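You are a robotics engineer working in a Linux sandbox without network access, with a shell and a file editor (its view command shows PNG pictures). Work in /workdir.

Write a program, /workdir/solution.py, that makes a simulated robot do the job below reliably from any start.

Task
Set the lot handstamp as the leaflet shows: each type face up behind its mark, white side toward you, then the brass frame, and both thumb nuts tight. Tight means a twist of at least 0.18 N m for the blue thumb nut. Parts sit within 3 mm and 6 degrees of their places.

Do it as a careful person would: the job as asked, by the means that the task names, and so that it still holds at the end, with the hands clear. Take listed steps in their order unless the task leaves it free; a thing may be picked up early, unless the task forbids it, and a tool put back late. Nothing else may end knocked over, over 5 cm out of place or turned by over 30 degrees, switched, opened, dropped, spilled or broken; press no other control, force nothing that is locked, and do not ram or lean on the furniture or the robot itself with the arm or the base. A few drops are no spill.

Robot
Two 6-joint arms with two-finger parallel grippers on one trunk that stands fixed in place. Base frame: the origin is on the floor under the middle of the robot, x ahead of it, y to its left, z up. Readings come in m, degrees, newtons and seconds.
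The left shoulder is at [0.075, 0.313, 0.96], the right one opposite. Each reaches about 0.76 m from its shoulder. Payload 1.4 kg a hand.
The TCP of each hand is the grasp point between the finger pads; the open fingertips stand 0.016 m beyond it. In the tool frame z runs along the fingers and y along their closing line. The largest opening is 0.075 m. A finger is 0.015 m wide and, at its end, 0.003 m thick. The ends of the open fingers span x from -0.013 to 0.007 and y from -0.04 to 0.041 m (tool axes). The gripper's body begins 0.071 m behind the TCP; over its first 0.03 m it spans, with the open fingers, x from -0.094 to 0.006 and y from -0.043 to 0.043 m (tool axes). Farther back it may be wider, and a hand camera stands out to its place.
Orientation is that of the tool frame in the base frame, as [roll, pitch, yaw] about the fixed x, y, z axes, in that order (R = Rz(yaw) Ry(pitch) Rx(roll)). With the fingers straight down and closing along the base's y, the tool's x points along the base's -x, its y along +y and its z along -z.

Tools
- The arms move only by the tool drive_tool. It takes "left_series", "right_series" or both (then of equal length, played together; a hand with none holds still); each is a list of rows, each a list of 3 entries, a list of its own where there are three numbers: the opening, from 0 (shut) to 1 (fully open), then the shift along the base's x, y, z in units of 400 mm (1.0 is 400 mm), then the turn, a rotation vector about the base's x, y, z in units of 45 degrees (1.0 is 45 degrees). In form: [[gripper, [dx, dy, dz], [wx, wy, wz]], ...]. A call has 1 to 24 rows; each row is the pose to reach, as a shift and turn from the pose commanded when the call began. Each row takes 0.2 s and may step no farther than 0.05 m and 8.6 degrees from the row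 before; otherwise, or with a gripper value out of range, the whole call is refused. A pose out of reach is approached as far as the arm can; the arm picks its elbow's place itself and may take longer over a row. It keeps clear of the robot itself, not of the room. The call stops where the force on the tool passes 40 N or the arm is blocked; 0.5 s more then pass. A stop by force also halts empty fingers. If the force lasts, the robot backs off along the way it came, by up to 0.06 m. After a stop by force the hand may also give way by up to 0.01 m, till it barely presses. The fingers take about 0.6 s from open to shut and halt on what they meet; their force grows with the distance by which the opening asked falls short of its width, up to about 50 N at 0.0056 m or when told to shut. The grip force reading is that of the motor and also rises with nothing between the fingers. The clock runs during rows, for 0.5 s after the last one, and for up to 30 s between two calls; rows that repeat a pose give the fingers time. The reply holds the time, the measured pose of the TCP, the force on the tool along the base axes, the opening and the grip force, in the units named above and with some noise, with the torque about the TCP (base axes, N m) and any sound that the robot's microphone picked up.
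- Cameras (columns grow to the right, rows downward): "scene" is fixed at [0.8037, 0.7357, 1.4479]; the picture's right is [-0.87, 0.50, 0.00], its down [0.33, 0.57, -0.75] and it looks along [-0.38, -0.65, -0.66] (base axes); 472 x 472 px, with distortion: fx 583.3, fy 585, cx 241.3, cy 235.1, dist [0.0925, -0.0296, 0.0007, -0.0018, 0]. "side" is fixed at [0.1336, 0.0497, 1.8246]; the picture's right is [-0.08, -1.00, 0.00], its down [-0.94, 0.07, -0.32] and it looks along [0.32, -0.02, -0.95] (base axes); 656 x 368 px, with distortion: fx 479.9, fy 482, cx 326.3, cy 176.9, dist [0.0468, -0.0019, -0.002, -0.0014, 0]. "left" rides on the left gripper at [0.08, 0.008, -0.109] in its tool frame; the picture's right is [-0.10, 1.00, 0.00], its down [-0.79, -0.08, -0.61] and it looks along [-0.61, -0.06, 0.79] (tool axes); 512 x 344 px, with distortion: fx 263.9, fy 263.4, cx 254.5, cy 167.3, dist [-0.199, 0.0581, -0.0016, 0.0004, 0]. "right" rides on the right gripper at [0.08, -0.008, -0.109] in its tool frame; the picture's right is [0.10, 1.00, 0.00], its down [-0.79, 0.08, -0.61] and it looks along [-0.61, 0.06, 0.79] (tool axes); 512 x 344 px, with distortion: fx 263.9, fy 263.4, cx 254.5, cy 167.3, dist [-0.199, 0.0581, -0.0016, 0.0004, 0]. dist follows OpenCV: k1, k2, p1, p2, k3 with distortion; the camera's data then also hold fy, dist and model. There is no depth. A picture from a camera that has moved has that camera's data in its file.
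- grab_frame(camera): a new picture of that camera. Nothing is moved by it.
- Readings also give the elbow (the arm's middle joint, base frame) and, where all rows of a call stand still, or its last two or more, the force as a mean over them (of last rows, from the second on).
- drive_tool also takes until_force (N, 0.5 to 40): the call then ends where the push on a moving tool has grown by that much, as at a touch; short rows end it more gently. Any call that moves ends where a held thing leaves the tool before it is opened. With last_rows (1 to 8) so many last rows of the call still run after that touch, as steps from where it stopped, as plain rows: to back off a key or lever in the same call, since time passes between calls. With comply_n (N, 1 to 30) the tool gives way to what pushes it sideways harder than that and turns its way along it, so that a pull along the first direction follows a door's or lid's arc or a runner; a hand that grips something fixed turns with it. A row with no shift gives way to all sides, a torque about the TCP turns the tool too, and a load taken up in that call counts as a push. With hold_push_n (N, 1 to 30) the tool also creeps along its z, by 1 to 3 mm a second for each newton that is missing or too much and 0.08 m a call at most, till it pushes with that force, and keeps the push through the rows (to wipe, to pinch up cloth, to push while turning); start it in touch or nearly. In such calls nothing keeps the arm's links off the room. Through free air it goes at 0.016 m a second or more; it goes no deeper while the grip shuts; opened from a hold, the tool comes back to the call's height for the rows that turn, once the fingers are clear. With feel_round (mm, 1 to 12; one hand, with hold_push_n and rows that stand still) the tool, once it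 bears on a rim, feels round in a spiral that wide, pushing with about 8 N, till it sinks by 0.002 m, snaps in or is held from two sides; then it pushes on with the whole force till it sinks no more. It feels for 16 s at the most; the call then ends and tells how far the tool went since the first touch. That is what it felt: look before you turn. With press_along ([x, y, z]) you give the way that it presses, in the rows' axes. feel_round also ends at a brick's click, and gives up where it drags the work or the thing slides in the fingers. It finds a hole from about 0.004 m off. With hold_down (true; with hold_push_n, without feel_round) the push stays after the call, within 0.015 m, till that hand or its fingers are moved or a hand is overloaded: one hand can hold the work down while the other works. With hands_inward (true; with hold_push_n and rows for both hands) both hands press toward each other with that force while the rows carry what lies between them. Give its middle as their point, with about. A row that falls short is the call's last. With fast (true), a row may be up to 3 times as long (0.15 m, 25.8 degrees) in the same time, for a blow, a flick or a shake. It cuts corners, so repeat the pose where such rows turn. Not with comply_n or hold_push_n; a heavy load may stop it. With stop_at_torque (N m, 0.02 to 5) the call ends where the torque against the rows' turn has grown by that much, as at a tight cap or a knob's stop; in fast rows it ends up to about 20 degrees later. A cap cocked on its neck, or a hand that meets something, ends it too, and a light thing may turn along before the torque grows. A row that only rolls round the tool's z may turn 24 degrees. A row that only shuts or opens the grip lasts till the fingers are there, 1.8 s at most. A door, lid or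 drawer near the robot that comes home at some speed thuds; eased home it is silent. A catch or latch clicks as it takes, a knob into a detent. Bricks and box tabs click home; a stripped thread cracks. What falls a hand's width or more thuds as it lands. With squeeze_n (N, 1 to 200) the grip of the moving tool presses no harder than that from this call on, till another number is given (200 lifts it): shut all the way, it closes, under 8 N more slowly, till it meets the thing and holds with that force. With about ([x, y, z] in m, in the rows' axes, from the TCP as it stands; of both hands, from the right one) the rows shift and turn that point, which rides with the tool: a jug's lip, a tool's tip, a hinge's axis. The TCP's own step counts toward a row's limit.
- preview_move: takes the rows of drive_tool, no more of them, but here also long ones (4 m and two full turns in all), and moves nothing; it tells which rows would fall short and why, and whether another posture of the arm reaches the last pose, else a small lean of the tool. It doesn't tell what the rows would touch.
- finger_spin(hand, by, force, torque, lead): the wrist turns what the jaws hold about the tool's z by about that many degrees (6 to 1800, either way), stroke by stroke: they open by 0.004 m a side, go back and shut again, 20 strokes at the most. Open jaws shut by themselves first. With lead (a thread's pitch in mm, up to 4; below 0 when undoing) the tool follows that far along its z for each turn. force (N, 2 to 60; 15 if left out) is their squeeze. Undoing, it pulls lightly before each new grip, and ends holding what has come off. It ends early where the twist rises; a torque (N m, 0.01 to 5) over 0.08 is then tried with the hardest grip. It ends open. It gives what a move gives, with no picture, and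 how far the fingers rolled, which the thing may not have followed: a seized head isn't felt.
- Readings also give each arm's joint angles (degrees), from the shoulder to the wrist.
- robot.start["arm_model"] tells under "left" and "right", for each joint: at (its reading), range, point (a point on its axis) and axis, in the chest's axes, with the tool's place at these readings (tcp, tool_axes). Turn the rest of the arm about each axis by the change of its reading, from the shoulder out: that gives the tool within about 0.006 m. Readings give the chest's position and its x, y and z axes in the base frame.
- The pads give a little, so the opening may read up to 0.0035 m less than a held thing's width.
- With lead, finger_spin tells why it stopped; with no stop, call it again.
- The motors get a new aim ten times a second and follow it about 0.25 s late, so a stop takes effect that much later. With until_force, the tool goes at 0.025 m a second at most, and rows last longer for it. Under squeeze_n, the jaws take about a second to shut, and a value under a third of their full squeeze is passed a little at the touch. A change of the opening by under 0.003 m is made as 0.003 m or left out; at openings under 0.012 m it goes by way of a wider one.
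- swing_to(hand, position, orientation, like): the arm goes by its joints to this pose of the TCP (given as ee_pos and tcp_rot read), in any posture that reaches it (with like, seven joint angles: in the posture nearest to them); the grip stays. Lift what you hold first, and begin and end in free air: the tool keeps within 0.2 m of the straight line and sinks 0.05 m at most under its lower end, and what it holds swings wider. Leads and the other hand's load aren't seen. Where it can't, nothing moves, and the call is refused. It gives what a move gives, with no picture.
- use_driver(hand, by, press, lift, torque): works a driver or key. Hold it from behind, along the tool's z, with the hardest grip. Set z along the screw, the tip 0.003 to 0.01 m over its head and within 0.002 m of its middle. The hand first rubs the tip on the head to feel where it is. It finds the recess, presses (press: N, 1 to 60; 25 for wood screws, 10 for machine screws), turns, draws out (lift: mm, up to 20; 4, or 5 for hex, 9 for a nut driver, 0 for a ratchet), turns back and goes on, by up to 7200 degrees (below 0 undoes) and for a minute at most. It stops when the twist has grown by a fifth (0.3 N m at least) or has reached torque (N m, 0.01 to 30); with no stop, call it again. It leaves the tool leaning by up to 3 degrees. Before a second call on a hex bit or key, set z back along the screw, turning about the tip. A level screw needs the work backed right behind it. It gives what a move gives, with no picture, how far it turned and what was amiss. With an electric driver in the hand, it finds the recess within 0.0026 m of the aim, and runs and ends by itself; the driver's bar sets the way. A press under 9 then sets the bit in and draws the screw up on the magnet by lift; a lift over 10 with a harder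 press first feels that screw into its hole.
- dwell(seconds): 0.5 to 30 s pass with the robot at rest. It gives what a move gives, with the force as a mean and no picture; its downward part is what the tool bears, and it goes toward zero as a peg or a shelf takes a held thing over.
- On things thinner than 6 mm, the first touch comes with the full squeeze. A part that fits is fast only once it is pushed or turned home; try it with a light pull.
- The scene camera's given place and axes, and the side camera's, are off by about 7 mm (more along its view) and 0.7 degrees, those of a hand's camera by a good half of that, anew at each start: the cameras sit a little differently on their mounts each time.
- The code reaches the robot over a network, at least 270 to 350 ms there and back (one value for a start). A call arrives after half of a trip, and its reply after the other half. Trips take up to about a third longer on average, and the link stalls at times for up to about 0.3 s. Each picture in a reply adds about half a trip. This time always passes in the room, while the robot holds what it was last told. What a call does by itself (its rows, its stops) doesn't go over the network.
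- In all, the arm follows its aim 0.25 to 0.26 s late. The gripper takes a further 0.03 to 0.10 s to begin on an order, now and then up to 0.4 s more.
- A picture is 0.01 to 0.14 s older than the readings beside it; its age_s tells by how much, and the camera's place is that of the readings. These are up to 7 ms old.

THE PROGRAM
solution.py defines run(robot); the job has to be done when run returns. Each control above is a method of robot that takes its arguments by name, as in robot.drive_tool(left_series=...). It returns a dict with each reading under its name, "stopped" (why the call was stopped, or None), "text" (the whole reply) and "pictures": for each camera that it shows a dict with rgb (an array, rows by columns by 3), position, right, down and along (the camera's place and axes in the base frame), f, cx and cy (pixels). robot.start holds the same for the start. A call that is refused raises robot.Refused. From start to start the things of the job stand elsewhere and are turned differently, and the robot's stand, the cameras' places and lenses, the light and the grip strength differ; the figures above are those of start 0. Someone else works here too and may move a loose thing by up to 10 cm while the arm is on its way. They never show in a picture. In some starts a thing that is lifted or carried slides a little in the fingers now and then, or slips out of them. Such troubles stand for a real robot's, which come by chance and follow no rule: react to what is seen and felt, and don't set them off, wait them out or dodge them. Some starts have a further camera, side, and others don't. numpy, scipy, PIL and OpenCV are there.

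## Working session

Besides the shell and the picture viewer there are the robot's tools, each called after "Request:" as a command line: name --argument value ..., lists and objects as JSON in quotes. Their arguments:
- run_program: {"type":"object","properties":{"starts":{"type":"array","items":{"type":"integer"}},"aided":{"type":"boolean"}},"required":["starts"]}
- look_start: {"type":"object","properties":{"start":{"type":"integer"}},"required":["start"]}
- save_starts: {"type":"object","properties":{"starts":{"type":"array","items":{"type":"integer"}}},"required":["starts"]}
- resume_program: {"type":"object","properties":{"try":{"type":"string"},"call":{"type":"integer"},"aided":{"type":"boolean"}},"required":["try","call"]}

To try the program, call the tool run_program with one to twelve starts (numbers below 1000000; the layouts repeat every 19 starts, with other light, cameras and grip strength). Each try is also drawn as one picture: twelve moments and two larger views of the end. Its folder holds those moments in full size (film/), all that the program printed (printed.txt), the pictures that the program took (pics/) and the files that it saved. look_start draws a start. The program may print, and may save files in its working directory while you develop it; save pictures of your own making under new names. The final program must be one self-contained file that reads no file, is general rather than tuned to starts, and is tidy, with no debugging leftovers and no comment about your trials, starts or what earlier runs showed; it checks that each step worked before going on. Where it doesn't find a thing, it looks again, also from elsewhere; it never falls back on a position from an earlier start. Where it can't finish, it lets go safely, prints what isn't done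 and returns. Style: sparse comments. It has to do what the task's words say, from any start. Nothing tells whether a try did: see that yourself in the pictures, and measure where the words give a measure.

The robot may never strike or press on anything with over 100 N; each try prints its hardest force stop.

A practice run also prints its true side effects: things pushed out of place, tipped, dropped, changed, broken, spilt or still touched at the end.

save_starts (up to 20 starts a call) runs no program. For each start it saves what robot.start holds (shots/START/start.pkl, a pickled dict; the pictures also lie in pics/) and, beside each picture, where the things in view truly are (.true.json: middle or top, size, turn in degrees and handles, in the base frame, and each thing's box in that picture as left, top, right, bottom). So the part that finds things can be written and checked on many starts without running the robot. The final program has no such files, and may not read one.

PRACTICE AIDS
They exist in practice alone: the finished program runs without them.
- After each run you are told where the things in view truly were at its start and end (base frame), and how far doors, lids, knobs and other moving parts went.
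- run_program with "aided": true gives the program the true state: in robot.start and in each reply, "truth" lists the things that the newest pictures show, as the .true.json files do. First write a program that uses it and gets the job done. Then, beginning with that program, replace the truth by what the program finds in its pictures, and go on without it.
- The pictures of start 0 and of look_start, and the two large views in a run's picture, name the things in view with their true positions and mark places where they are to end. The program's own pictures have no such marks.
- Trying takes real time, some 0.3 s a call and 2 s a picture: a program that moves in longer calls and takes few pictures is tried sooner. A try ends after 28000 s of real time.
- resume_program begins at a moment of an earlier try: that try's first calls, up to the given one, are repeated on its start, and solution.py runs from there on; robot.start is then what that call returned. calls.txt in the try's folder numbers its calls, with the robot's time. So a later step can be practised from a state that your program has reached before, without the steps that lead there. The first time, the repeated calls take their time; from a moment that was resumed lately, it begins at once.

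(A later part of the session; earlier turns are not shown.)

```bash
cd /workdir && wc -l src/*.py && cat mk.sh && cat src/a_geom.py src/b_model.py
```

```text
    86 src/a_geom.py
   251 src/b_model.py
   262 src/c_vision.py
   172 src/c_vision2.py
   281 src/d_arm.py
   113 src/dev.py
    74 src/e_plan.py
   347 src/f_bench.py
   497 src/g_job.py
    23 src/x1.py
    24 src/x10.py
    20 src/x2.py
    14 src/x3.py
    23 src/x4.py
    26 src/x5.py
    21 src/x6.py
    16 src/x7.py
     5 src/x8.py
    13 src/x9.py
  2268 total
#!/bin/bash
cd /workdir; cat src/[a-h]_*.py > core.py; cat core.py src/dev.py "$@" > solution.py; python -m py_compile solution.py
"""Sets the lot handstamp: eight types, the brass frame and two thumb nuts.

Lengths are in mm. The work frame lies on the stamp board under the middle of
the block, with x away from the robot, y to its left and z up.
"""
import contextlib
import functools
import itertools
import operator

import cv2
import numpy as np
from numpy.linalg import inv, norm, solve
from scipy.optimize import linear_sum_assignment
from scipy.spatial.transform import Rotation

DEG = np.pi / 180
X, Y, Z = np.eye(3)
by_first = operator.itemgetter(0)


class Trouble(Exception):
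    """A step did not work and has to be begun anew."""


class Unseen(Trouble):
    """A picture could not be made out."""


# ---------------------------------------------------------------- geometry

def turn(vector):
    return Rotation.from_rotvec(vector).as_matrix()


def pose(place=(0, 0, 0), axes=np.eye(3)):
    T = np.eye(4)
    T[:3, :3], T[:3, 3] = axes, place
    return T


def yawed(place, degrees):
    return pose(place, turn(Z * degrees * DEG))


def yaw_of(T):
    return np.arctan2(T[..., 1, 0], T[..., 0, 0]) / DEG


def shifted(T, shift):
    return pose(shift) @ T


def nudged(T, step):
    """T after a shift and a turn about its own origin, both in outer axes."""
    return pose(T[:3, 3] + step[:3], turn(step[3:]) @ T[:3, :3])


def gap(A, B):
    """The step that nudges B into A."""
    R = A[..., :3, :3] @ np.swapaxes(B[..., :3, :3], -1, -2)
    angle = Rotation.from_matrix(R.reshape(-1, 3, 3)).as_rotvec().reshape(R.shape[:-1])
    return np.concatenate([A[..., :3, 3] - B[..., :3, 3], angle], -1)


def carried(T, points):
    return points @ np.swapaxes(T[..., :3, :3], -1, -2) + T[..., None, :3, 3]


def skew(v):
    return np.cross(np.eye(3), v)


def lever(arm):
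    """Maps a step of one point to the step of a point rigidly `arm` away."""
    return np.block([[np.eye(3), -skew(arm)], [np.zeros((3, 3)), np.eye(3)]])


def spread(mm, degrees):
    return np.diag(np.r_[np.broadcast_to(mm, 3), np.broadcast_to(degrees, 3) * DEG] ** 2)


def unit(v):
    return v / (norm(v, axis=-1, keepdims=True) + 1e-12)


# ------------------------------------------------------------------- model

LINE = 'LOT47293'
PITCH, TYPE_WIDTH, SLOT_END = 14.2, 13.8, 56.8
SLOT_FLOOR, BLOCK_TOP, STUD_TOP, STUD_Y = 16.0, 25.0, 43.0, 94.0
TYPE_TOP, FACE, FRAME_THICK, NUT_THICK = 33.5, 34.7, 8.0, 13.0
TABLE = -12.0
RACKS = [(-45, 1), (17, 1), (-45, -1)]
RACK_PLACES = np.array([(x, side * y) for x, side in RACKS for y in (173, 217, 261, 305)], float)
LEVELS = (0, TABLE, 12, SLOT_FLOOR, BLOCK_TOP, BLOCK_TOP + FRAME_THICK)
NUT, FRAME, UNREAD = 'thumb nut', 'brass frame', 'type ?'

# Strokes of the type faces, as (y, x) pairs.
GLYPHS = {
    'L': [[(-4.4, 6), (-4.4, -6), (4.4, -6)]],
    'O': [[(-2.2, 6), (2.2, 6), (4.4, 3.6), (4.4, -3.6), (2.2, -6), (-2.2, -6), (-4.4, -3.6),
           (-4.4, 3.6), (-2.2, 6)]],
    'T': [[(-4.4, 6), (4.4, 6)], [(0, 6), (0, -6)]],
    'E': [[(4.4, 6), (-4.4, 6), (-4.4, -6), (4.4, -6)], [(-4.4, 0), (2.4, 0)]],
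    'F': [[(4.4, 6), (-4.4, 6), (-4.4, -6)], [(-4.4, 0), (2.4, 0)]],
    '1': [[(-3, 3.2), (0, 6), (0, -6)], [(-3.2, -6), (3.2, -6)]],
    '2': [[(-4.4, 3.5), (-2, 6), (2, 6), (4.4, 3.5), (3.5, 1), (-4.4, -6), (4.4, -6)]],
    '3': [[(-4.4, 6), (4.4, 6), (0, 1), (4.4, -1), (4.4, -4), (2.2, -6), (-4.4, -6)]],
    '4': [[(2.2, -6), (2.2, 6), (-4.4, -2.2), (4.4, -2.2)]],
    '5': [[(4.4, 6), (-4.4, 6), (-4.4, 0.8), (2.4, 0.8), (4.4, -1.2), (4.4, -4), (2.2, -6),
           (-4.4, -6)]],
    '7': [[(-4.4, 6), (4.4, 6), (-2, -6)]],
    '9': [[(4.4, 0), (-2.2, 0), (-4.4, 2), (-4.4, 4), (-2.2, 6), (2.2, 6), (4.4, 4), (4.4, -3),
           (1.5, -6), (-3, -6)]],
}

# Rough colours of upward faces and of flanks.
COLOURS = {
    'table': [(200, 175, 100), (200, 175, 100)], 'board': [(175, 167, 142), (135, 120, 85)],
    'type': [(36, 38, 42), (28, 30, 33)], 'label': [(200, 200, 195), (200, 200, 195)],
    'red': [(200, 70, 45), (150, 45, 30)], 'metal': [(150, 155, 162), (125, 120, 95)],
    'wood': [(135, 100, 72), (115, 84, 55)], 'rail': [(160, 128, 95), (115, 88, 62)],
    'cradle': [(68, 76, 86), (25, 27, 30)], 'paper': [(215, 215, 212), (200, 202, 198)],
    'brass': [(140, 108, 22), (125, 85, 12)], 'nut': [(32, 64, 150), (26, 53, 125)],
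    'hole': [(12, 24, 60), (12, 24, 60)], 'unsure': [(85, 92, 100), (85, 92, 100)],
}
MATERIALS = list(COLOURS)
TABLE_TOP, UNSURE, METAL, BLACK = (MATERIALS.index(m) for m in ('table', 'unsure', 'metal', 'type'))
LOG_COLOURS = np.log(np.array(list(COLOURS.values()), float))
CORNERS = np.array(list(itertools.product((-1, 1), repeat=3)), float)
BOX_EDGES = np.array([(i, j) for i in range(8) for j in range(i) if bin(i ^ j).count('1') == 1])


def box(xs, ys, zs, material='unsure', T=np.eye(4)):
    """A box from its spans; a single number stands for a span of plus and minus that."""
    spans = np.array([(-s, s) if np.isscalar(s) else s for s in (xs, ys, zs)], float)
    return T @ pose(spans.mean(1)), np.abs(np.diff(spans)[:, 0]) / 2, MATERIALS.index(material)


def prism(radius, sides, zs, material, place=(0, 0, 0)):
    return [box(radius, radius * np.tan(np.pi / sides), zs, material, yawed(place, a))
            for a in np.arange(0, 180, 360 / sides)]


class Boxes:
    def __init__(self, boxes):
        self.T, self.half, self.material = (np.array(column) for column in zip(*boxes))

    def __len__(self):
        return len(self.T)

    def placed(self, T):
        return list(zip(T @ self.T, self.half, self.material))

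    def around(self, point, reach):
        """The boxes near a point, and those that are large."""
        near = norm(np.maximum(np.abs(self.origins(point)) - self.half, 0), axis=1) < reach
        keep = near | (self.half.max(1) > 130)
        return Boxes(zip(self.T[keep], self.half[keep], self.material[keep]))

    def local(self, vectors):
        axes = self.T[:, :3, :3].transpose(1, 0, 2).reshape(3, -1).astype(np.float32)
        return (vectors.astype(np.float32) @ axes).reshape(len(vectors), len(self), 3)

    def origins(self, point):
        return np.einsum('mji,mj->mi', self.T[:, :3, :3], point - self.T[:, :3, 3]).astype(np.float32)

    def cast(self, origin, rays):
        """Range, box and outward normal of what each ray meets first."""
        d = self.local(rays)
        rate = 1 / np.where(np.abs(d) < 1e-9, np.float32(1e-9), d)
        middle, reach = -self.origins(origin) * rate, np.abs(rate) * self.half.astype(np.float32)
        lo, hi = middle - reach, middle + reach
        enter = np.maximum(np.maximum(lo[..., 0], lo[..., 1]), lo[..., 2])
        leave = np.minimum(np.minimum(hi[..., 0], hi[..., 1]), hi[..., 2])
        enter = np.where((enter <= leave) & (enter > 0), enter, np.inf)
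        each, first = np.arange(len(rays)), enter.argmin(1)
        axis = lo[each, first].argmax(1)
        return enter[each, first], first, -self.T[first, :3, axis] * np.sign(d[each, first, axis])[:, None]

    def distance(self, points):
        """Signed distance from each point to the nearest box."""
        d = np.abs(self.local(points) + self.origins(np.zeros(3))) - self.half.astype(np.float32)
        deepest = np.maximum(np.maximum(d[..., 0], d[..., 1]), d[..., 2])
        d = np.maximum(d, 0) ** 2
        return (np.sqrt(d[..., 0] + d[..., 1] + d[..., 2]) + np.minimum(deepest, 0)).min(1)

    def tops(self, points):
        """Height of the highest of these upright boxes under or over each point."""
        inside = (np.abs(self.local(points) + self.origins(np.zeros(3))) < self.half)[..., :2].all(-1)
        return np.where(inside, self.T[:, 2, 3] + self.half[:, 2], -np.inf).max(1)

    def skin(self, spacing):
        """Points on the outside, their outward normals as long as their areas, and their materials."""
        rows = []
        for T, half, material in zip(self.T, self.half, self.material):
            counts = np.ceil(2 * half / spacing)
            axes = [(2 * np.arange(n) + 1 - n) * h / n for n, h in zip(counts, half)]
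            for k, s in itertools.product(range(3), (-1, 1)):
                points = carried(T, np.array(list(itertools.product(*axes[:k], [s * half[k]], *axes[k + 1:]))))
                normal = s * T[:3, k] * np.prod(np.delete(2 * half / counts, k))
                rows += [(*point, *normal, material) for point in points]
        rows = np.array(rows)
        rows = rows[self.distance(rows[:, :3] + 0.1 * unit(rows[:, 3:6])) > 0.05]
        return rows[:, :3], rows[:, 3:6], rows[:, 6].astype(int)


class Body:
    """A rigid thing: how it looks, what it fills, and where it is believed to be."""

    def __init__(self, name, kind, looks, solid, T, doubt):
        self.name, self.kind = name, kind
        self.looks, self.solid = Boxes(looks), Boxes(solid)
        self.T, self.doubt = T, doubt
        self.holder = None
        self.seated = self.sure = False
        self.visits = 0
        self.print_edges = np.empty((0, 2, 3))

    def skin(self):
        return self.looks.skin(5 if self.kind == 'frame' else 2.5)

    def outline(self):
        """Points along the edges, in the body's own frame."""
        ends = carried(self.solid.T, self.solid.half[:, None] * CORNERS)[:, BOX_EDGES].reshape(-1, 2, 3)
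        points = np.vstack([np.linspace(a, b, int(norm(b - a) / 10) + 2) for a, b in ends])
        return points[np.unique(np.round(points / 4), axis=0, return_index=True)[1]]

    @property
    def middle(self):
        return carried(self.T, self.outline).mean(0)

    @property
    def standing_type(self):
        return self.kind == 'type' and self.T[2, 2] > 0.9

    def attitudes(self):
        """The ways it may lie, as poses over a point of the ground under its middle."""
        turns = [90 * X, -90 * X, 99.3 * Y, -99.3 * Y] if self.kind == 'type' else [0 * X]
        for R in (turn(vector * DEG) for vector in turns):
            points = self.outline @ R.T
            yield pose(-np.r_[(points.min(0) + points.max(0))[:2] / 2, points[:, 2].min()], R)


def make_board():
    looks = [box((-200, 500), (-340, 800), (-50, TABLE), 'table'),
             box((-75.5, 207), 329, (TABLE, 0), 'board')]
    for s in (-1, 1):
        looks += [box(33.4, (s * 113.2, s * 120.8), (0, 10), 'cradle'),
                  box((85.5, 143.5), (s * 80 - 218, s * 80 - 208), (0, 12), 'rail')]
        looks += [box((k * 26, k * 33.4), (s * 83.3, s * 113.2), (0, 10), 'cradle') for k in (-1, 1)]
        looks += [box((x + s * 12.7, x + s * 17.8), (k * 158, k * 320), (0, 3), 'rail') for x, k in RACKS]
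    carton = box((25, 400), (368, 800), (TABLE, 185))
    return Body('board', 'fixed', looks, looks + [carton], pose(), spread(0.01, 0.002))


def make_leaflet():
    sheet = box((0, 3), (-92, 328.5), (0, 297), 'paper', pose((66.5, 0, 2), turn(Y * 15 * DEG)))
    looks = [sheet, box((71.5, 200), (-92, 328.5), (0, 4)), box((65.5, 70.5), (-92, 328.5), (0, 0.7))]
    return Body('leaflet', 'fixed', looks, [sheet, box((110, 205), (-92, 328.5), (0, 170))],
                pose(), spread((0.7, 0.7, 0.3), 0.15))


def make_block():
    top = (SLOT_FLOOR, BLOCK_TOP - 0.2)
    solid = [box(24.5, 111.5, (0, SLOT_FLOOR), 'wood')]
    looks = [box((-22.8, -12.4), 57, (top[1], BLOCK_TOP), 'paper')]
    for s in (-1, 1):
        solid += [box((s * 12.4, s * 24), 110.4, top, 'metal'),
                  box(12.4, (s * 56.8, s * 110.4), top, 'metal')]
        solid += prism(2.6, 8, (top[1], STUD_TOP), 'unsure', (0, s * STUD_Y, 0))
        looks += [box((s * 12.38, s * 12.4), 56.8, top, 'wood'), box(12.4, (s * 56.78, s * 56.8), top, 'wood')]
    return Body('block', 'fixed', solid + looks, solid, pose(), spread((0.5, 0.5, 0.05), (0.02, 0.02, 0.2)))


def make_type(glyph, T):
    foot = box(12, 6.9, (0, 9), 'type')
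    looks = [foot, box(8, 6.9, (9, TYPE_TOP), 'type'), box((-8.15, -8), 6.1, (17.7, 32.4), 'label')]
    if glyph not in GLYPHS:
        looks.append(box(7, 5.4, (TYPE_TOP, 35.3)))
    for stroke in GLYPHS.get(glyph, []):
        for (y0, x0), (y1, x1) in zip(stroke, stroke[1:]):
            looks.append(box((-0.7, np.hypot(x1 - x0, y1 - y0) + 0.7), 0.9, (TYPE_TOP, 35.3), 'red',
                             yawed((x0, y0, 0), np.arctan2(y1 - y0, x1 - x0) / DEG)))
    solid = [foot, box(8, 6.9, (9, TYPE_TOP)), box(7, 5.4, (TYPE_TOP, 35.5))]
    return Body('type ' + glyph, 'type', looks, solid, T, spread((1.5, 1.5, 0.7), (1.5, 1.5, 3)))


def make_frame(T):
    solid = []
    for s in (-1, 1):
        solid += [box((s * 9, s * 20), 110.4, (0, FRAME_THICK), 'brass'),
                  box(9, (s * 57.3, s * 110.4), (0, FRAME_THICK), 'brass')]
    return Body(FRAME, 'frame', solid, solid, T, spread((2, 2, 1), (1, 0.3, 1.5)))


def make_nut(T):
    solid = prism(13, 12, (3, NUT_THICK), 'nut') + prism(6, 8, (0, 3), 'unsure')
    looks = solid + prism(2.7, 8, (12, NUT_THICK + 0.02), 'hole')
    return Body(NUT, 'nut', looks, solid, T, spread((2, 2, 0.7), (1.5, 1.5, 5)))


# A finger's outline in the tool frame: x, thickness outward from its pad, z.
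FINGER_OUTLINES = np.array([
    [(6.1, 24.8, -53.7), (5.9, 7.5, -11.5), (5.6, 2.9, 16.3), (4.2, 0.7, 17.6), (-7.3, 0, 14.5),
     (-44, 1.7, -28.2)],
    [(5.8, 23.1, -49.1), (5.6, 7.5, -11.4), (5.5, 2.6, 16.3), (4.6, 0.1, 16.5), (-8.1, -0.2, 13.8),
     (-43.9, 1.5, -28.4)]])
# Sections across a finger: z, least x, thickness.
FINGER_SECTIONS = np.array([(16, -6.5, 2.7), (-12, -30, 7.5), (-29, -44, 14.5), (-54, -66, 25),
                            (-71, -80, 25)], float)


def finger_points(opening, levels, spacing):
    points = []
    for z in levels:
        back, thick = (np.interp(-z, -FINGER_SECTIONS[:, 0], FINGER_SECTIONS[:, k]) for k in (1, 2))
        for x in np.linspace(back, 6, int(np.ceil((6 - back) / spacing)) + 1):
            points += [(x, s * (opening / 2 + t), z) for s in (-1, 1) for t in (0, thick)]
    return np.array(points)


@functools.cache
def hand_balls(opening):
    """Centres and radii of balls that cover the hand, with more to spare farther from the tips."""
    tips = finger_points(opening, (16, 12, 8, 4, 0, -5, -10), 5)
    roots = finger_points(opening, (-18, -29, -42, -56), 14)
    palm = np.array(list(itertools.product(np.linspace(-84, -2, 5), np.linspace(-36, 36, 4), (-81, -95))))
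    stalk = np.linspace((0, 0, -125), (80, 0, -112), 5)
    wrist = np.linspace((-44, 0, -125), (-44, 0, -240), 5)
    parts = (tips, 0), (roots, 3), (palm, 14), (stalk, 24), (wrist, 44)
    return np.vstack([p for p, _ in parts]), np.concatenate([np.full(len(p), r) for p, r in parts])
```

```bash
cd /workdir && cat src/c_vision.py src/c_vision2.py
```

```text
# ------------------------------------------------------------------ vision

CONTRAST = np.array([[1 / 3, 1 / 3, 1 / 3], [2.5, 0, -2.5], [-2, 4, -2]])


class View:
    """A picture of a hand camera, with that camera's pose T."""

    def __init__(self, picture, T):
        self.T = T
        self.rgb = np.asarray(picture['rgb'])
        self.smooth = cv2.GaussianBlur(self.rgb.astype(np.float32), (0, 0), 0.5)
        self.focal = np.array([picture['f'], picture.get('fy', picture['f'])], float)
        self.centre = np.array([picture['cx'], picture['cy']], float)
        self.dist = np.array(picture.get('dist', np.zeros(5)), float)
        self.hidden = np.zeros(self.rgb.shape[:2], np.uint8)

    @property
    def place(self):
        return self.T[:3, 3]

    def project(self, points):
        p = (points - self.place) @ self.T[:3, :3]
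        xy = p[..., :2] / np.maximum(p[..., 2:], 1)
        xy = xy / np.maximum(norm(xy, axis=-1, keepdims=True) / 3, 1)
        x, y = xy[..., 0], xy[..., 1]
        k1, k2, p1, p2, k3 = self.dist
        r = x * x + y * y
        g = 1 + r * (k1 + r * (k2 + r * k3))
        return np.stack([x * g + 2 * p1 * x * y + p2 * (r + 2 * x * x),
                         y * g + 2 * p2 * x * y + p1 * (r + 2 * y * y)], -1) * self.focal + self.centre

    def rays(self, pixels):
        flat = ((np.asarray(pixels, float) - self.centre) / self.focal).reshape(-1, 1, 2)
        xy = cv2.undistortPointsIter(flat, np.eye(3), self.dist, None, None, (3, 30, 1e-9))[:, 0]
        return unit(np.c_[xy, np.ones(len(xy))]) @ self.T[:3, :3].T

    def on_level(self, pixels, z):
        rays = self.rays(pixels)
        return self.place + rays * ((z - self.place[2]) / np.minimum(rays[:, 2], -1e-3))[:, None]

    def shows(self, points, margin=4):
        uv = np.round(self.project(points)).astype(int)
        size = np.array(self.hidden.shape[::-1])
        inside = ((uv >= margin) & (uv < size - margin)).all(-1)
        uv = np.clip(uv, 0, size - 1)
        ahead = (points - self.place) @ self.T[:3, 2] > 30
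        return inside & ahead & (self.hidden[uv[..., 1], uv[..., 0]] == 0)

    def hide_hand(self, tool, opening):
        fingers = finger_points(opening, np.linspace(16.5, -71, 22), 6)
        palm = np.array(list(itertools.product(np.linspace(-94, 6, 9), np.linspace(-60, 60, 9), (-64, -100))))
        near = [fingers[(fingers[:, 1] * s > 0) & (np.abs(fingers[:, 2] - z) < 6.5)]
                for s in (-1, 1) for z in np.arange(12, -70, -7)]
        for points in near + [palm]:
            hull = cv2.convexHull(np.round(self.project(carried(tool, points))).astype(np.int32))
            cv2.fillConvexPoly(self.hidden, hull, 1)
        self.hidden = cv2.dilate(self.hidden, np.ones((5, 5), np.uint8))

    def sample(self, uv, image=None):
        uv = uv.astype(np.float32)
        return cv2.remap(self.smooth if image is None else image, uv[..., 0], uv[..., 1], cv2.INTER_CUBIC,
                         borderMode=cv2.BORDER_REPLICATE)

    def across(self, points, tangents):
        """Pixels of edge points, the edges' normals there, and pixels moved per mm."""
        uv = self.project(points)
        motion = np.stack([self.project(points + 0.01 * axis) - uv for axis in np.eye(3)], 1) / 0.01
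        along = unit(np.einsum('nk,nkj->nj', tangents, motion))
        normal = np.c_[-along[:, 1], along[:, 0]]
        return uv, normal, np.einsum('nkj,nj->nk', motion, normal)

    def seek(self, uv, normal, expected, shiny, reach):
        """Offsets along the normals to edges of the expected contrast, and their weights."""
        steps = np.arange(-reach - 2, reach + 2.01, 0.5)
        line = uv[:, None] + steps[None, :, None] * normal[:, None]
        side = np.c_[normal[:, 1], -normal[:, 0]][:, None]
        profile = sum(self.sample(line + k * side) for k in (-1, 0, 1)) / 3
        logs = np.log(np.maximum(profile, 0) + 8)
        found = (logs[:, 6:] - logs[:, :-6]) @ CONTRAST.T
        alike = (unit(found) * unit(expected)[:, None]).sum(2) > 0.4
        same_hue = (unit(found[..., 1:]) * unit(expected[:, 1:])[:, None]).sum(2) > 0.6
        good = (norm(found, axis=2) > 0.12) & (alike | (shiny != 0)[:, None] & same_hue | (shiny[:, None] * found[..., 0] > 0.7))
        slope = norm(profile[:, 4:-2] - profile[:, 2:-4], axis=2)
        before, here, after = slope[:, :-2], slope[:, 1:-1], slope[:, 2:]
        peak = (here >= before) & (here > after) & (here > 4) & good[:, 1:-1]
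        offset = steps[4:-4] + 0.25 * (after - before) / np.maximum(2 * here - before - after, 1e-6)
        merit = np.minimum(here / (slope.max(1, keepdims=True) + 1e-6), 0.6)
        merit = np.where(peak, merit * np.exp(-0.85 * np.minimum((offset / reach) ** 2, 9)), 0)
        each, best = np.arange(len(uv)), merit.argmax(1)
        weight = (merit[each, best] > 0) * np.minimum(here[each, best] / 25, 1)
        offset = np.where(weight > 0, offset[each, best], reach)
        middle = len(steps) // 2
        self.lit = profile[:, middle - 4:middle + 5].max((1, 2)) > 32
        return offset, weight


class Edges:
    """Points on those edges of some bodies that should show in a view."""

    def __init__(self, view, bodies, spacing=3.0, only=None):
        self.bodies = bodies
        wanted = np.array([only is None or body in only for body in bodies])
        scene = Boxes([b for body in bodies for b in body.looks.placed(body.T)])
        owner = np.repeat(np.arange(len(bodies)), [12 * len(body.looks) for body in bodies])
        ends = carried(scene.T, scene.half[:, None] * CORNERS)[:, BOX_EDGES].reshape(-1, 2, 3)
        start, span = ends[:, 0], ends[:, 1] - ends[:, 0]
        length = norm(span, axis=1)
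        nearest = np.clip(((view.place - start) * span).sum(1) / length ** 2, 0, 1)
        distance = norm(start + span * nearest[:, None] - view.place, axis=1)
        count = np.minimum(length / distance * view.focal[0] / (spacing * (1 + (length > 30))), 70).astype(int)
        count *= wanted[owner] & ~np.isin(scene.material, [TABLE_TOP, UNSURE]).repeat(12)
        edge = np.repeat(np.arange(len(count)), count)
        part = (np.arange(len(edge)) - np.repeat(np.cumsum(count) - count, count) + 0.5) / count[edge]
        points, tangents, owner = start[edge] + span[edge] * part[:, None], unit(span[edge]), owner[edge]
        for i in np.flatnonzero(wanted):
            printed = bodies[i].print_edges
            points = np.vstack([points, carried(bodies[i].T, printed[:, 0])])
            tangents = np.vstack([tangents, printed[:, 1] @ bodies[i].T[:3, :3].T])
            owner = np.r_[owner, np.full(len(printed), i)]
        some = np.flatnonzero(view.shows(points))
        sight = points[some] - view.place
        some = some[scene.cast(view.place, unit(sight))[0] > norm(sight, axis=1) - 0.4]
        rays = unit(points[some] - view.place)
        aside = unit(np.cross(rays, tangents[some]))
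        colours, kinds = [], []
        for pixels in (-1.3, -0.15, 0.15, 1.3):
            reach, first, normal = scene.cast(view.place, rays + aside * pixels / view.focal[0])
            colours.append(LOG_COLOURS[scene.material[first], (normal[:, 2] < 0.7).astype(int)])
            kinds.append(np.where(np.isfinite(reach), scene.material[first], UNSURE))
        colours, kinds = np.array(colours), np.array(kinds)
        expected = (colours[3] - colours[0]) @ CONTRAST.T
        expected[some >= len(edge)] = X
        keep = ((kinds[0] == kinds[1]) & (kinds[2] == kinds[3]) & (kinds != UNSURE).all(0)
                & (norm(colours[0] - colours[1], axis=1) < 0.6) & (norm(colours[2] - colours[3], axis=1) < 0.6)
                & (norm(expected, axis=1) > 0.45))
        some = some[keep]
        self.owner, self.expected = owner[some], expected[keep]
        self.shiny = (np.dot((-1, 0, 0, 1), kinds == METAL) * (kinds != BLACK).all(0))[keep]
        back = inv(np.array([body.T for body in bodies]))[self.owner]
        self.points = carried(back, points[some, None])[:, 0]
        self.tangents = (back[:, :3, :3] @ tangents[some, :, None])[..., 0]

    def __len__(self):
        return len(self.owner)

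    def measure(self, view, poses, reach):
        """Offsets, weights, points, and each offset's change per mm that its point moves."""
        T = poses[self.owner]
        points = carried(T, self.points[:, None])[:, 0]
        uv, normal, rate = view.across(points, (T[:, :3, :3] @ self.tangents[..., None])[..., 0])
        return *view.seek(uv, normal, self.expected, self.shiny, reach), points, rate


EDGE_WEIGHT = 2.5


def share_of(fits, lit, rate):
    """How many edge points could be judged, and the share that fit in the worse direction."""
    judged = fits | lit
    tells = unit(rate[:, :2]) ** 2
    return judged.sum(), ((fits @ tells + 2 * fits.sum() / max(judged.sum(), 1)) / (judged @ tells + 2)).min()


def align(view, edges, expected, doubt, reaches):
    """Moves the camera alone onto the edges; gives the share of them that fit."""
    poses = np.array([body.T for body in edges.bodies])
    for reach in reaches:
        offset, weight, points, rate = edges.measure(view, poses, reach)
        weight = EDGE_WEIGHT * weight / (1 + (offset / (0.3 * reach)) ** 2) * min(1, (3 / reach) ** 2)
        J = -np.c_[rate, np.cross(points - view.place, rate)]
        view.T = nudged(view.T, solve(J.T @ (J * weight[:, None]) + inv(doubt),
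                                      J.T @ (weight * offset) + solve(doubt, gap(expected, view.T))))
    return share_of(np.abs(offset) < 1, view.lit, rate)[1]


def adjust(view, edges, expected, doubt, reaches):
    """Fits camera and bodies together.

    Gives the camera's doubt and, for each body in view, its pose, its doubt, how
    many of its edge points were tried and the share that fit.
    """
    seen = np.unique(edges.owner)
    poses = np.array([body.T for body in edges.bodies])
    column = 6 + 6 * np.searchsorted(seen, edges.owner)[:, None] + np.arange(6)
    held = np.array([body.holder is not None for body in edges.bodies])
    before, first = poses.copy(), view.T.copy()
    for reach in reaches:
        offset, weight, points, rate = edges.measure(view, poses, reach)
        weight = EDGE_WEIGHT * weight / (1 + (offset / (0.3 * reach)) ** 2) * min(1, (3 / reach) ** 2)
        J = np.zeros((len(edges), 6 + 6 * len(seen)))
        J[:, :6] = -np.c_[rate, np.cross(points - view.place, rate)] * ~held[edges.owner, None]
        own = np.c_[rate, np.cross(points - poses[edges.owner, :3, 3], rate)]
        np.put_along_axis(J, column, own, 1)
        H, g = J.T @ (J * weight[:, None]), J.T @ (weight * offset)
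        ride = view.T @ inv(first)
        priors = [(doubt, gap(expected, view.T))]
        priors += [(edges.bodies[i].doubt, gap(ride @ before[i] if held[i] else before[i], poses[i])) for i in seen]
        for k, (prior, pull) in enumerate(priors):
            part = slice(6 * k, 6 * k + 6)
            H[part, part] += inv(prior)
            g[part] += solve(prior, pull)
        step = solve(H, g).reshape(-1, 6)
        ride = nudged(view.T, step[0]) @ inv(view.T)
        view.T = ride @ view.T
        for i, own_step in zip(seen, step[1:]):
            poses[i] = nudged(poses[i], own_step)
            if held[i]:
                poses[i] = ride @ poses[i]
    C = inv(H)
    fits = np.abs(offset) < 1
    found = {edges.bodies[i]: (poses[i], C[6 * k:6 * k + 6, 6 * k:6 * k + 6],
                               *share_of(*(a[edges.owner == i] for a in (fits, view.lit, rate))))
             for k, i in enumerate(seen, 1)}
    return C[:6, :6], found


def learn_marks(view, block):
    """Edge points of the marks printed along the slot, each with its tangent."""
    x, y = np.meshgrid(np.arange(-20.5, -14, 1.5), np.arange(-55, 55, 0.1), indexing='ij')
    points = np.stack([x, y, np.full_like(x, BLOCK_TOP)], -1)
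    placed = carried(block.T, points)
    shade = np.log(np.maximum(view.sample(view.project(placed)).mean(-1), 1))
    slope = np.roll(shade, -4, 1) - np.roll(shade, 4, 1)
    steep = cv2.GaussianBlur(np.abs(slope), (9, 1), 0)
    peak = (steep >= cv2.dilate(steep, np.ones((1, 11)))) & (steep > 0.2) & view.shows(placed) & (np.abs(y) < 54)
    return np.stack([points[peak], -np.sign(slope[peak])[:, None] * X], 1)


def fit_mount(shots, mount, mirror, rng):
    """Finds the camera's true place on the hand from the outlines of the fingers."""
    doubt = spread((3.5, 2.5, 4.5), 0.25)

    def outline(opening):
        points, tangents = [], []
        for corners, s in zip(FINGER_OUTLINES, (-mirror, mirror)):
            corners = corners * (1, s, 1) + (0, s * opening / 2, 0)
            for a, b, n in zip(corners, corners[1:], (24, 14, 2, 5, 24)):
                points.append(a + (b - a) * (np.arange(n)[:, None] + 1.5) / (n + 2))
                tangents.append(np.tile(unit(b - a) * s, (n, 1)))
        return np.vstack(points), np.vstack(tangents)

    def refine(T, reaches):
        for reach in reaches:
            H, g, score = inv(doubt), solve(doubt, gap(mount, T)), 0
            for view, opening in shots:
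                view.T = T
                points, tangents = outline(opening)
                uv, normal, rate = view.across(points, tangents)
                brighter = np.tile(CONTRAST @ (1, 0.95, 0.8), (len(uv), 1))
                offset, weight = view.seek(uv, normal, brighter, np.zeros(len(uv)), reach)
                weight = weight / (1 + (offset / (0.3 * reach)) ** 2) * (uv[:, 1] < 250)
                J = -np.c_[rate, np.cross(points - view.place, rate)]
                H, g = H + 4 * J.T @ (J * weight[:, None]), g + 4 * J.T @ (weight * offset)
                score += weight.mean() / len(shots)
            T = nudged(T, solve(H, g))
        return score, T

    tries = [refine(shifted(mount, rng.normal(0, (3, 2, 4))), (8, 5, 3, 2)) for _ in range(25)]
    return refine(max(tries, key=lambda t: t[0])[1], (2, 2))


# ----------------------------------------------------------------- finding

def camera_pose(picture):
    axes = np.transpose([picture[k] for k in ('right', 'down', 'along')])
    return pose(np.array(picture['position']) * 1000, Rotation.from_matrix(axes).as_matrix())


def red_spots(view, distance, most):
    """Pixels of the small red patches that may be type faces about that far away."""
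    r, g, b = np.moveaxis(np.log(view.smooth + 10), -1, 0)
    scale = view.focal[0] / distance
    red = cv2.GaussianBlur(r - g - 0.35 * np.maximum(g - b, 0), (0, 0), max(3 * scale, 1))
    size = int(12 * scale) * 2 + 1
    rise = cv2.morphologyEx(red, cv2.MORPH_TOPHAT, np.ones((2 * size + 1,) * 2))
    peak = (rise >= cv2.dilate(rise, np.ones((size, size)))) & (rise > 0.1) & (view.hidden == 0)
    rows, columns = np.nonzero(peak & (red > np.median(red) + 0.08))
    return np.c_[columns, rows][np.argsort(-rise[rows, columns])[:most]].astype(float)


def find_board(view, level=750):
    """How many rack places a picture shows filled, and the work frame that this gives."""
    pixels = red_spots(view, (view.place[2] - level) / max(-view.T[2, 2], 0.4), 50)
    if len(pixels) < 4:
        return 0, None
    spots = (view.on_level(pixels, level) - view.place)[:, :2] @ (1, 1j)
    places = RACK_PLACES @ (1, 1j)
    a, b = np.nonzero(np.triu(np.abs(places - places[:, None]) > 80))
    scale = (spots - spots[:, None])[..., None] / (places[b] - places[a])
    i, k, pair = np.nonzero((np.abs(np.abs(scale) - 1) < 0.15) & (np.abs(np.angle(scale)) < 30 * DEG))
    if not len(i):
        return 0, None
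    guesses = spots[i, None] + scale[i, k, pair][:, None] * (places - places[a[pair], None])
    misses = np.abs(guesses[..., None] - spots)
    best = np.maximum(1 - (misses.min(2) / 14) ** 2, 0).sum(1).argmax()
    filled = misses[best].min(1) < 10
    scale, middle = np.polyfit(places[filled], spots[misses[best].argmin(1)[filled]], 1)
    origin = view.place + np.array([middle.real, middle.imag, level - view.place[2]]) / abs(scale) - FACE * Z
    both_sides = np.ptp(RACK_PLACES[filled, 1]) > 300
    return filled.sum() * (1 if both_sides else 0.6), yawed(origin, np.angle(scale) / DEG)


def camera_guesses(view, doubt, marks, most=8):
    """Camera poses that put some expected type faces onto red patches."""
    expected, spots, guesses = view.T, red_spots(view, 250, 20), []
    marks = marks[view.shows(marks, -60)]
    if not len(spots) or not len(marks):
        return []
    uv = view.project(marks)
    rates = []
    for step in np.diag([0.1] * 3 + [1e-3] * 3):
        view.T = nudged(expected, step)
        rates.append((view.project(marks) - uv) / step.sum())
    view.T, J = expected, np.stack(rates, -1)
    for first in itertools.product(range(len(marks)), range(len(spots))):
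        step, C, merit, pair, free = np.zeros(6), doubt, 0, first, np.ones((len(marks), len(spots)), bool)
        while True:
            miss = spots - (uv + J @ step)[:, None]
            S = inv(J @ C @ np.swapaxes(J, 1, 2) + 9 * np.eye(2))
            surprise = np.where(free, np.einsum('mni,mij,mnj->mn', miss, S, miss), np.inf)
            m, n = pair or np.unravel_index(surprise.argmin(), surprise.shape)
            if surprise[m, n] > 14:
                break
            gain = C @ J[m].T @ S[m]
            step, C, merit = step + gain @ miss[m, n], C - gain @ J[m] @ C, merit + 14 - surprise[m, n]
            pair, free[m], free[:, n] = None, False, False
        if merit:
            guesses.append((-round(merit, 1), len(guesses), nudged(expected, step)))
    return [T for _, _, T in sorted({g[0]: g for g in guesses}.values())[:most]]


def board_tint(view, bodies):
    """The logarithms of the lit board's colour in a camera."""
    scene = Boxes([b for body in bodies for b in body.looks.placed(body.T)])
    rows, columns = (8 * index for index in np.nonzero(view.hidden[::8, ::8] == 0))
    reach, first, normal = scene.cast(view.place, view.rays(np.c_[columns, rows]))
    on_board = np.isfinite(reach) & (scene.material[first] == MATERIALS.index('board')) & (normal[:, 2] > 0.7)
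    logs = np.log(view.smooth[rows[on_board], columns[on_board]] + 10)
    return np.median(logs[logs.mean(1) >= np.median(logs.mean(1))], 0)


def paints(view, tint):
    """How much each pixel looks like each material of the parts, from -1 to 1."""
    r, g, b = np.moveaxis(np.log(view.smooth + 10) - tint, -1, 0)
    level = (r + g + b) / 3
    around = cv2.morphologyEx(level, cv2.MORPH_CLOSE, np.ones((61, 61)))
    red = (r - g - 0.35 * np.maximum(g - b, 0) - 0.25) / 0.15
    blue, brass = (b - g - 0.42) / 0.15, (g - b - 0.5) / 0.1
    black = np.minimum.reduce([(-0.9 - level) / 0.3, (around - level - 0.5) / 0.2, -blue, -brass, np.ones_like(r)])
    white = np.minimum((level + 1.1) / 0.3, (b - g - 0.03) / 0.06)
    maps = {'type': black, 'label': white, 'red': red, 'unsure': np.maximum(red, black / 2), 'nut': blue,
            'hole': blue, 'brass': brass}
    return np.clip([maps.get(material, 0 * r) for material in MATERIALS], -1, 1)


def likeness(view, paint, body, poses):
    """For each pose, the pixels that speak for a body there less those against, and all that it covers."""
    points, normals, materials = body.skin
    placed = carried(poses, points)
    sight = view.place - placed
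    facing = (normals @ np.swapaxes(poses[:, :3, :3], 1, 2) * sight).sum(-1)
    pixels = np.maximum(facing, 0) / norm(sight, axis=-1) ** 3 * view.focal[0] ** 2 * view.shows(placed, 1)
    uv = np.clip(np.round(view.project(placed)).astype(int), 0, np.array(paint.shape[:0:-1]) - 1)
    return (pixels * paint[materials, uv[..., 1], uv[..., 0]]).sum(1), pixels.sum(1)


def fit_shape(view, paint, body, seeds, attitude, sizes, rng):
    """Seeks the pose `seed @ attitude` that is most like the picture, by steps in the seed's own axes."""
    poses = np.array(seeds)
    for shrink in (1, 1, 0.6, 0.35, 0.2, 0.1, 0):
        support, covered = likeness(view, paint, body, poses @ attitude)
        k = support.argmax()
        steps = np.vstack([np.zeros(6), rng.normal(0, shrink, (60, 6)) * sizes])
        poses = poses[k] @ np.array([nudged(np.eye(4), step) for step in steps])
    return support[k], support[k] / (covered[k] + 1), poses[0] @ attitude


def patches(mask, least):
    """The middle pixels of a mask's patches, the largest first."""
    joined = cv2.morphologyEx(mask.astype(np.uint8), cv2.MORPH_CLOSE, np.ones((3, 3)))
    stats = cv2.connectedComponentsWithStats(joined)[2][1:]
    return [s[:2] + (s[2:4] - 1) / 2 for s in sorted(stats, key=lambda s: -s[4]) if s[4] >= least]


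@functools.cache
def face_patterns(blur):
    patterns = []
    for strokes in GLYPHS.values():
        canvas = np.zeros((241, 241), np.uint8)
        cv2.polylines(canvas, [np.round(np.array(s) * 10 + 120).astype(np.int32) for s in strokes], False, 255, 20)
        patterns.append(cv2.GaussianBlur(canvas.astype(np.float32), (0, 0), blur * 10)[44:197:4, 56:185:4].copy())
    return patterns


class Face:
    """What the top of an upright type near a place reads as, its white side included."""

    YAWS = np.arange(0, 360, 4)
    NAMES = np.array(['type ' + glyph for glyph in GLYPHS])
    GRID = 0.4 * np.moveaxis(np.mgrid[-29:30, -26:27, :1][..., 0], 0, -1)

    def __init__(self, view, place):
        red = view.smooth[..., 0] - view.smooth[..., 1]
        patterns = face_patterns(round(0.3 + 0.7 * norm(place - view.place) / view.focal[0], 1))
        self.turns = np.array([yawed(place, yaw) for yaw in self.YAWS])
        self.maps = np.array([[cv2.matchTemplate(patch, pattern, cv2.TM_CCOEFF_NORMED) for pattern in patterns]
                              for patch in (view.sample(view.project(carried(T, self.GRID)), red) for T in self.turns)])
        self.fits = self.maps.max((2, 3))
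        self.fits += 0.05 * self.white_sides(view, self.best()[2][:3, 3])[:, None]
        self.name, self.fit, self.T = self.best()

    def best(self, allowed=True):
        """The name, fit and pose of the type that fits best."""
        k, g = np.unravel_index(np.where(allowed, self.fits, -1).argmax(), self.fits.shape)
        shift = 0.4 * (np.array(np.unravel_index(self.maps[k, g].argmax(), self.maps.shape[2:])) - 10)
        return str(self.NAMES[g]), self.maps[k, g].max(), self.turns[k] @ pose((*shift, -FACE))

    def like(self, name, T, degrees):
        return (self.NAMES == name) & (np.abs((self.YAWS - yaw_of(T) + 180) % 360 - 180) < degrees)[:, None]

    def lead(self, name, T):
        """By how much a type of a name, turned as in a pose, fits better than any other."""
        return self.fits[self.like(name, T, 9)].max(initial=0) - self.fits[~self.like(name, T, 40)].max()

    def white_sides(self, view, foot):
        """For each yaw, from -1 to 1, how well the flank toward the camera agrees with it."""
        turns = np.array([yawed(foot, yaw) for yaw in self.YAWS])
        flank = carried(turns, np.array(list(itertools.product([-8], range(-4, 5, 2), range(10, 31, 2))), float))
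        shade = np.log(view.sample(view.project(flank)).mean(-1).clip(0) + 10).reshape(len(turns), 5, -1)
        contrast = np.percentile(shade[..., 5:], 70, (1, 2)) - np.percentile(shade[..., :3], 30, (1, 2))
        facing = -turns[:, :3, 0] @ unit(view.place - foot - 25 * Z)
        white = np.clip((contrast - 0.6) / 0.3, -1, 1) * np.clip(5 * facing - 1, 0, 1) * view.shows(flank).all(1)
        return white - np.roll(white, len(white) // 2)
```

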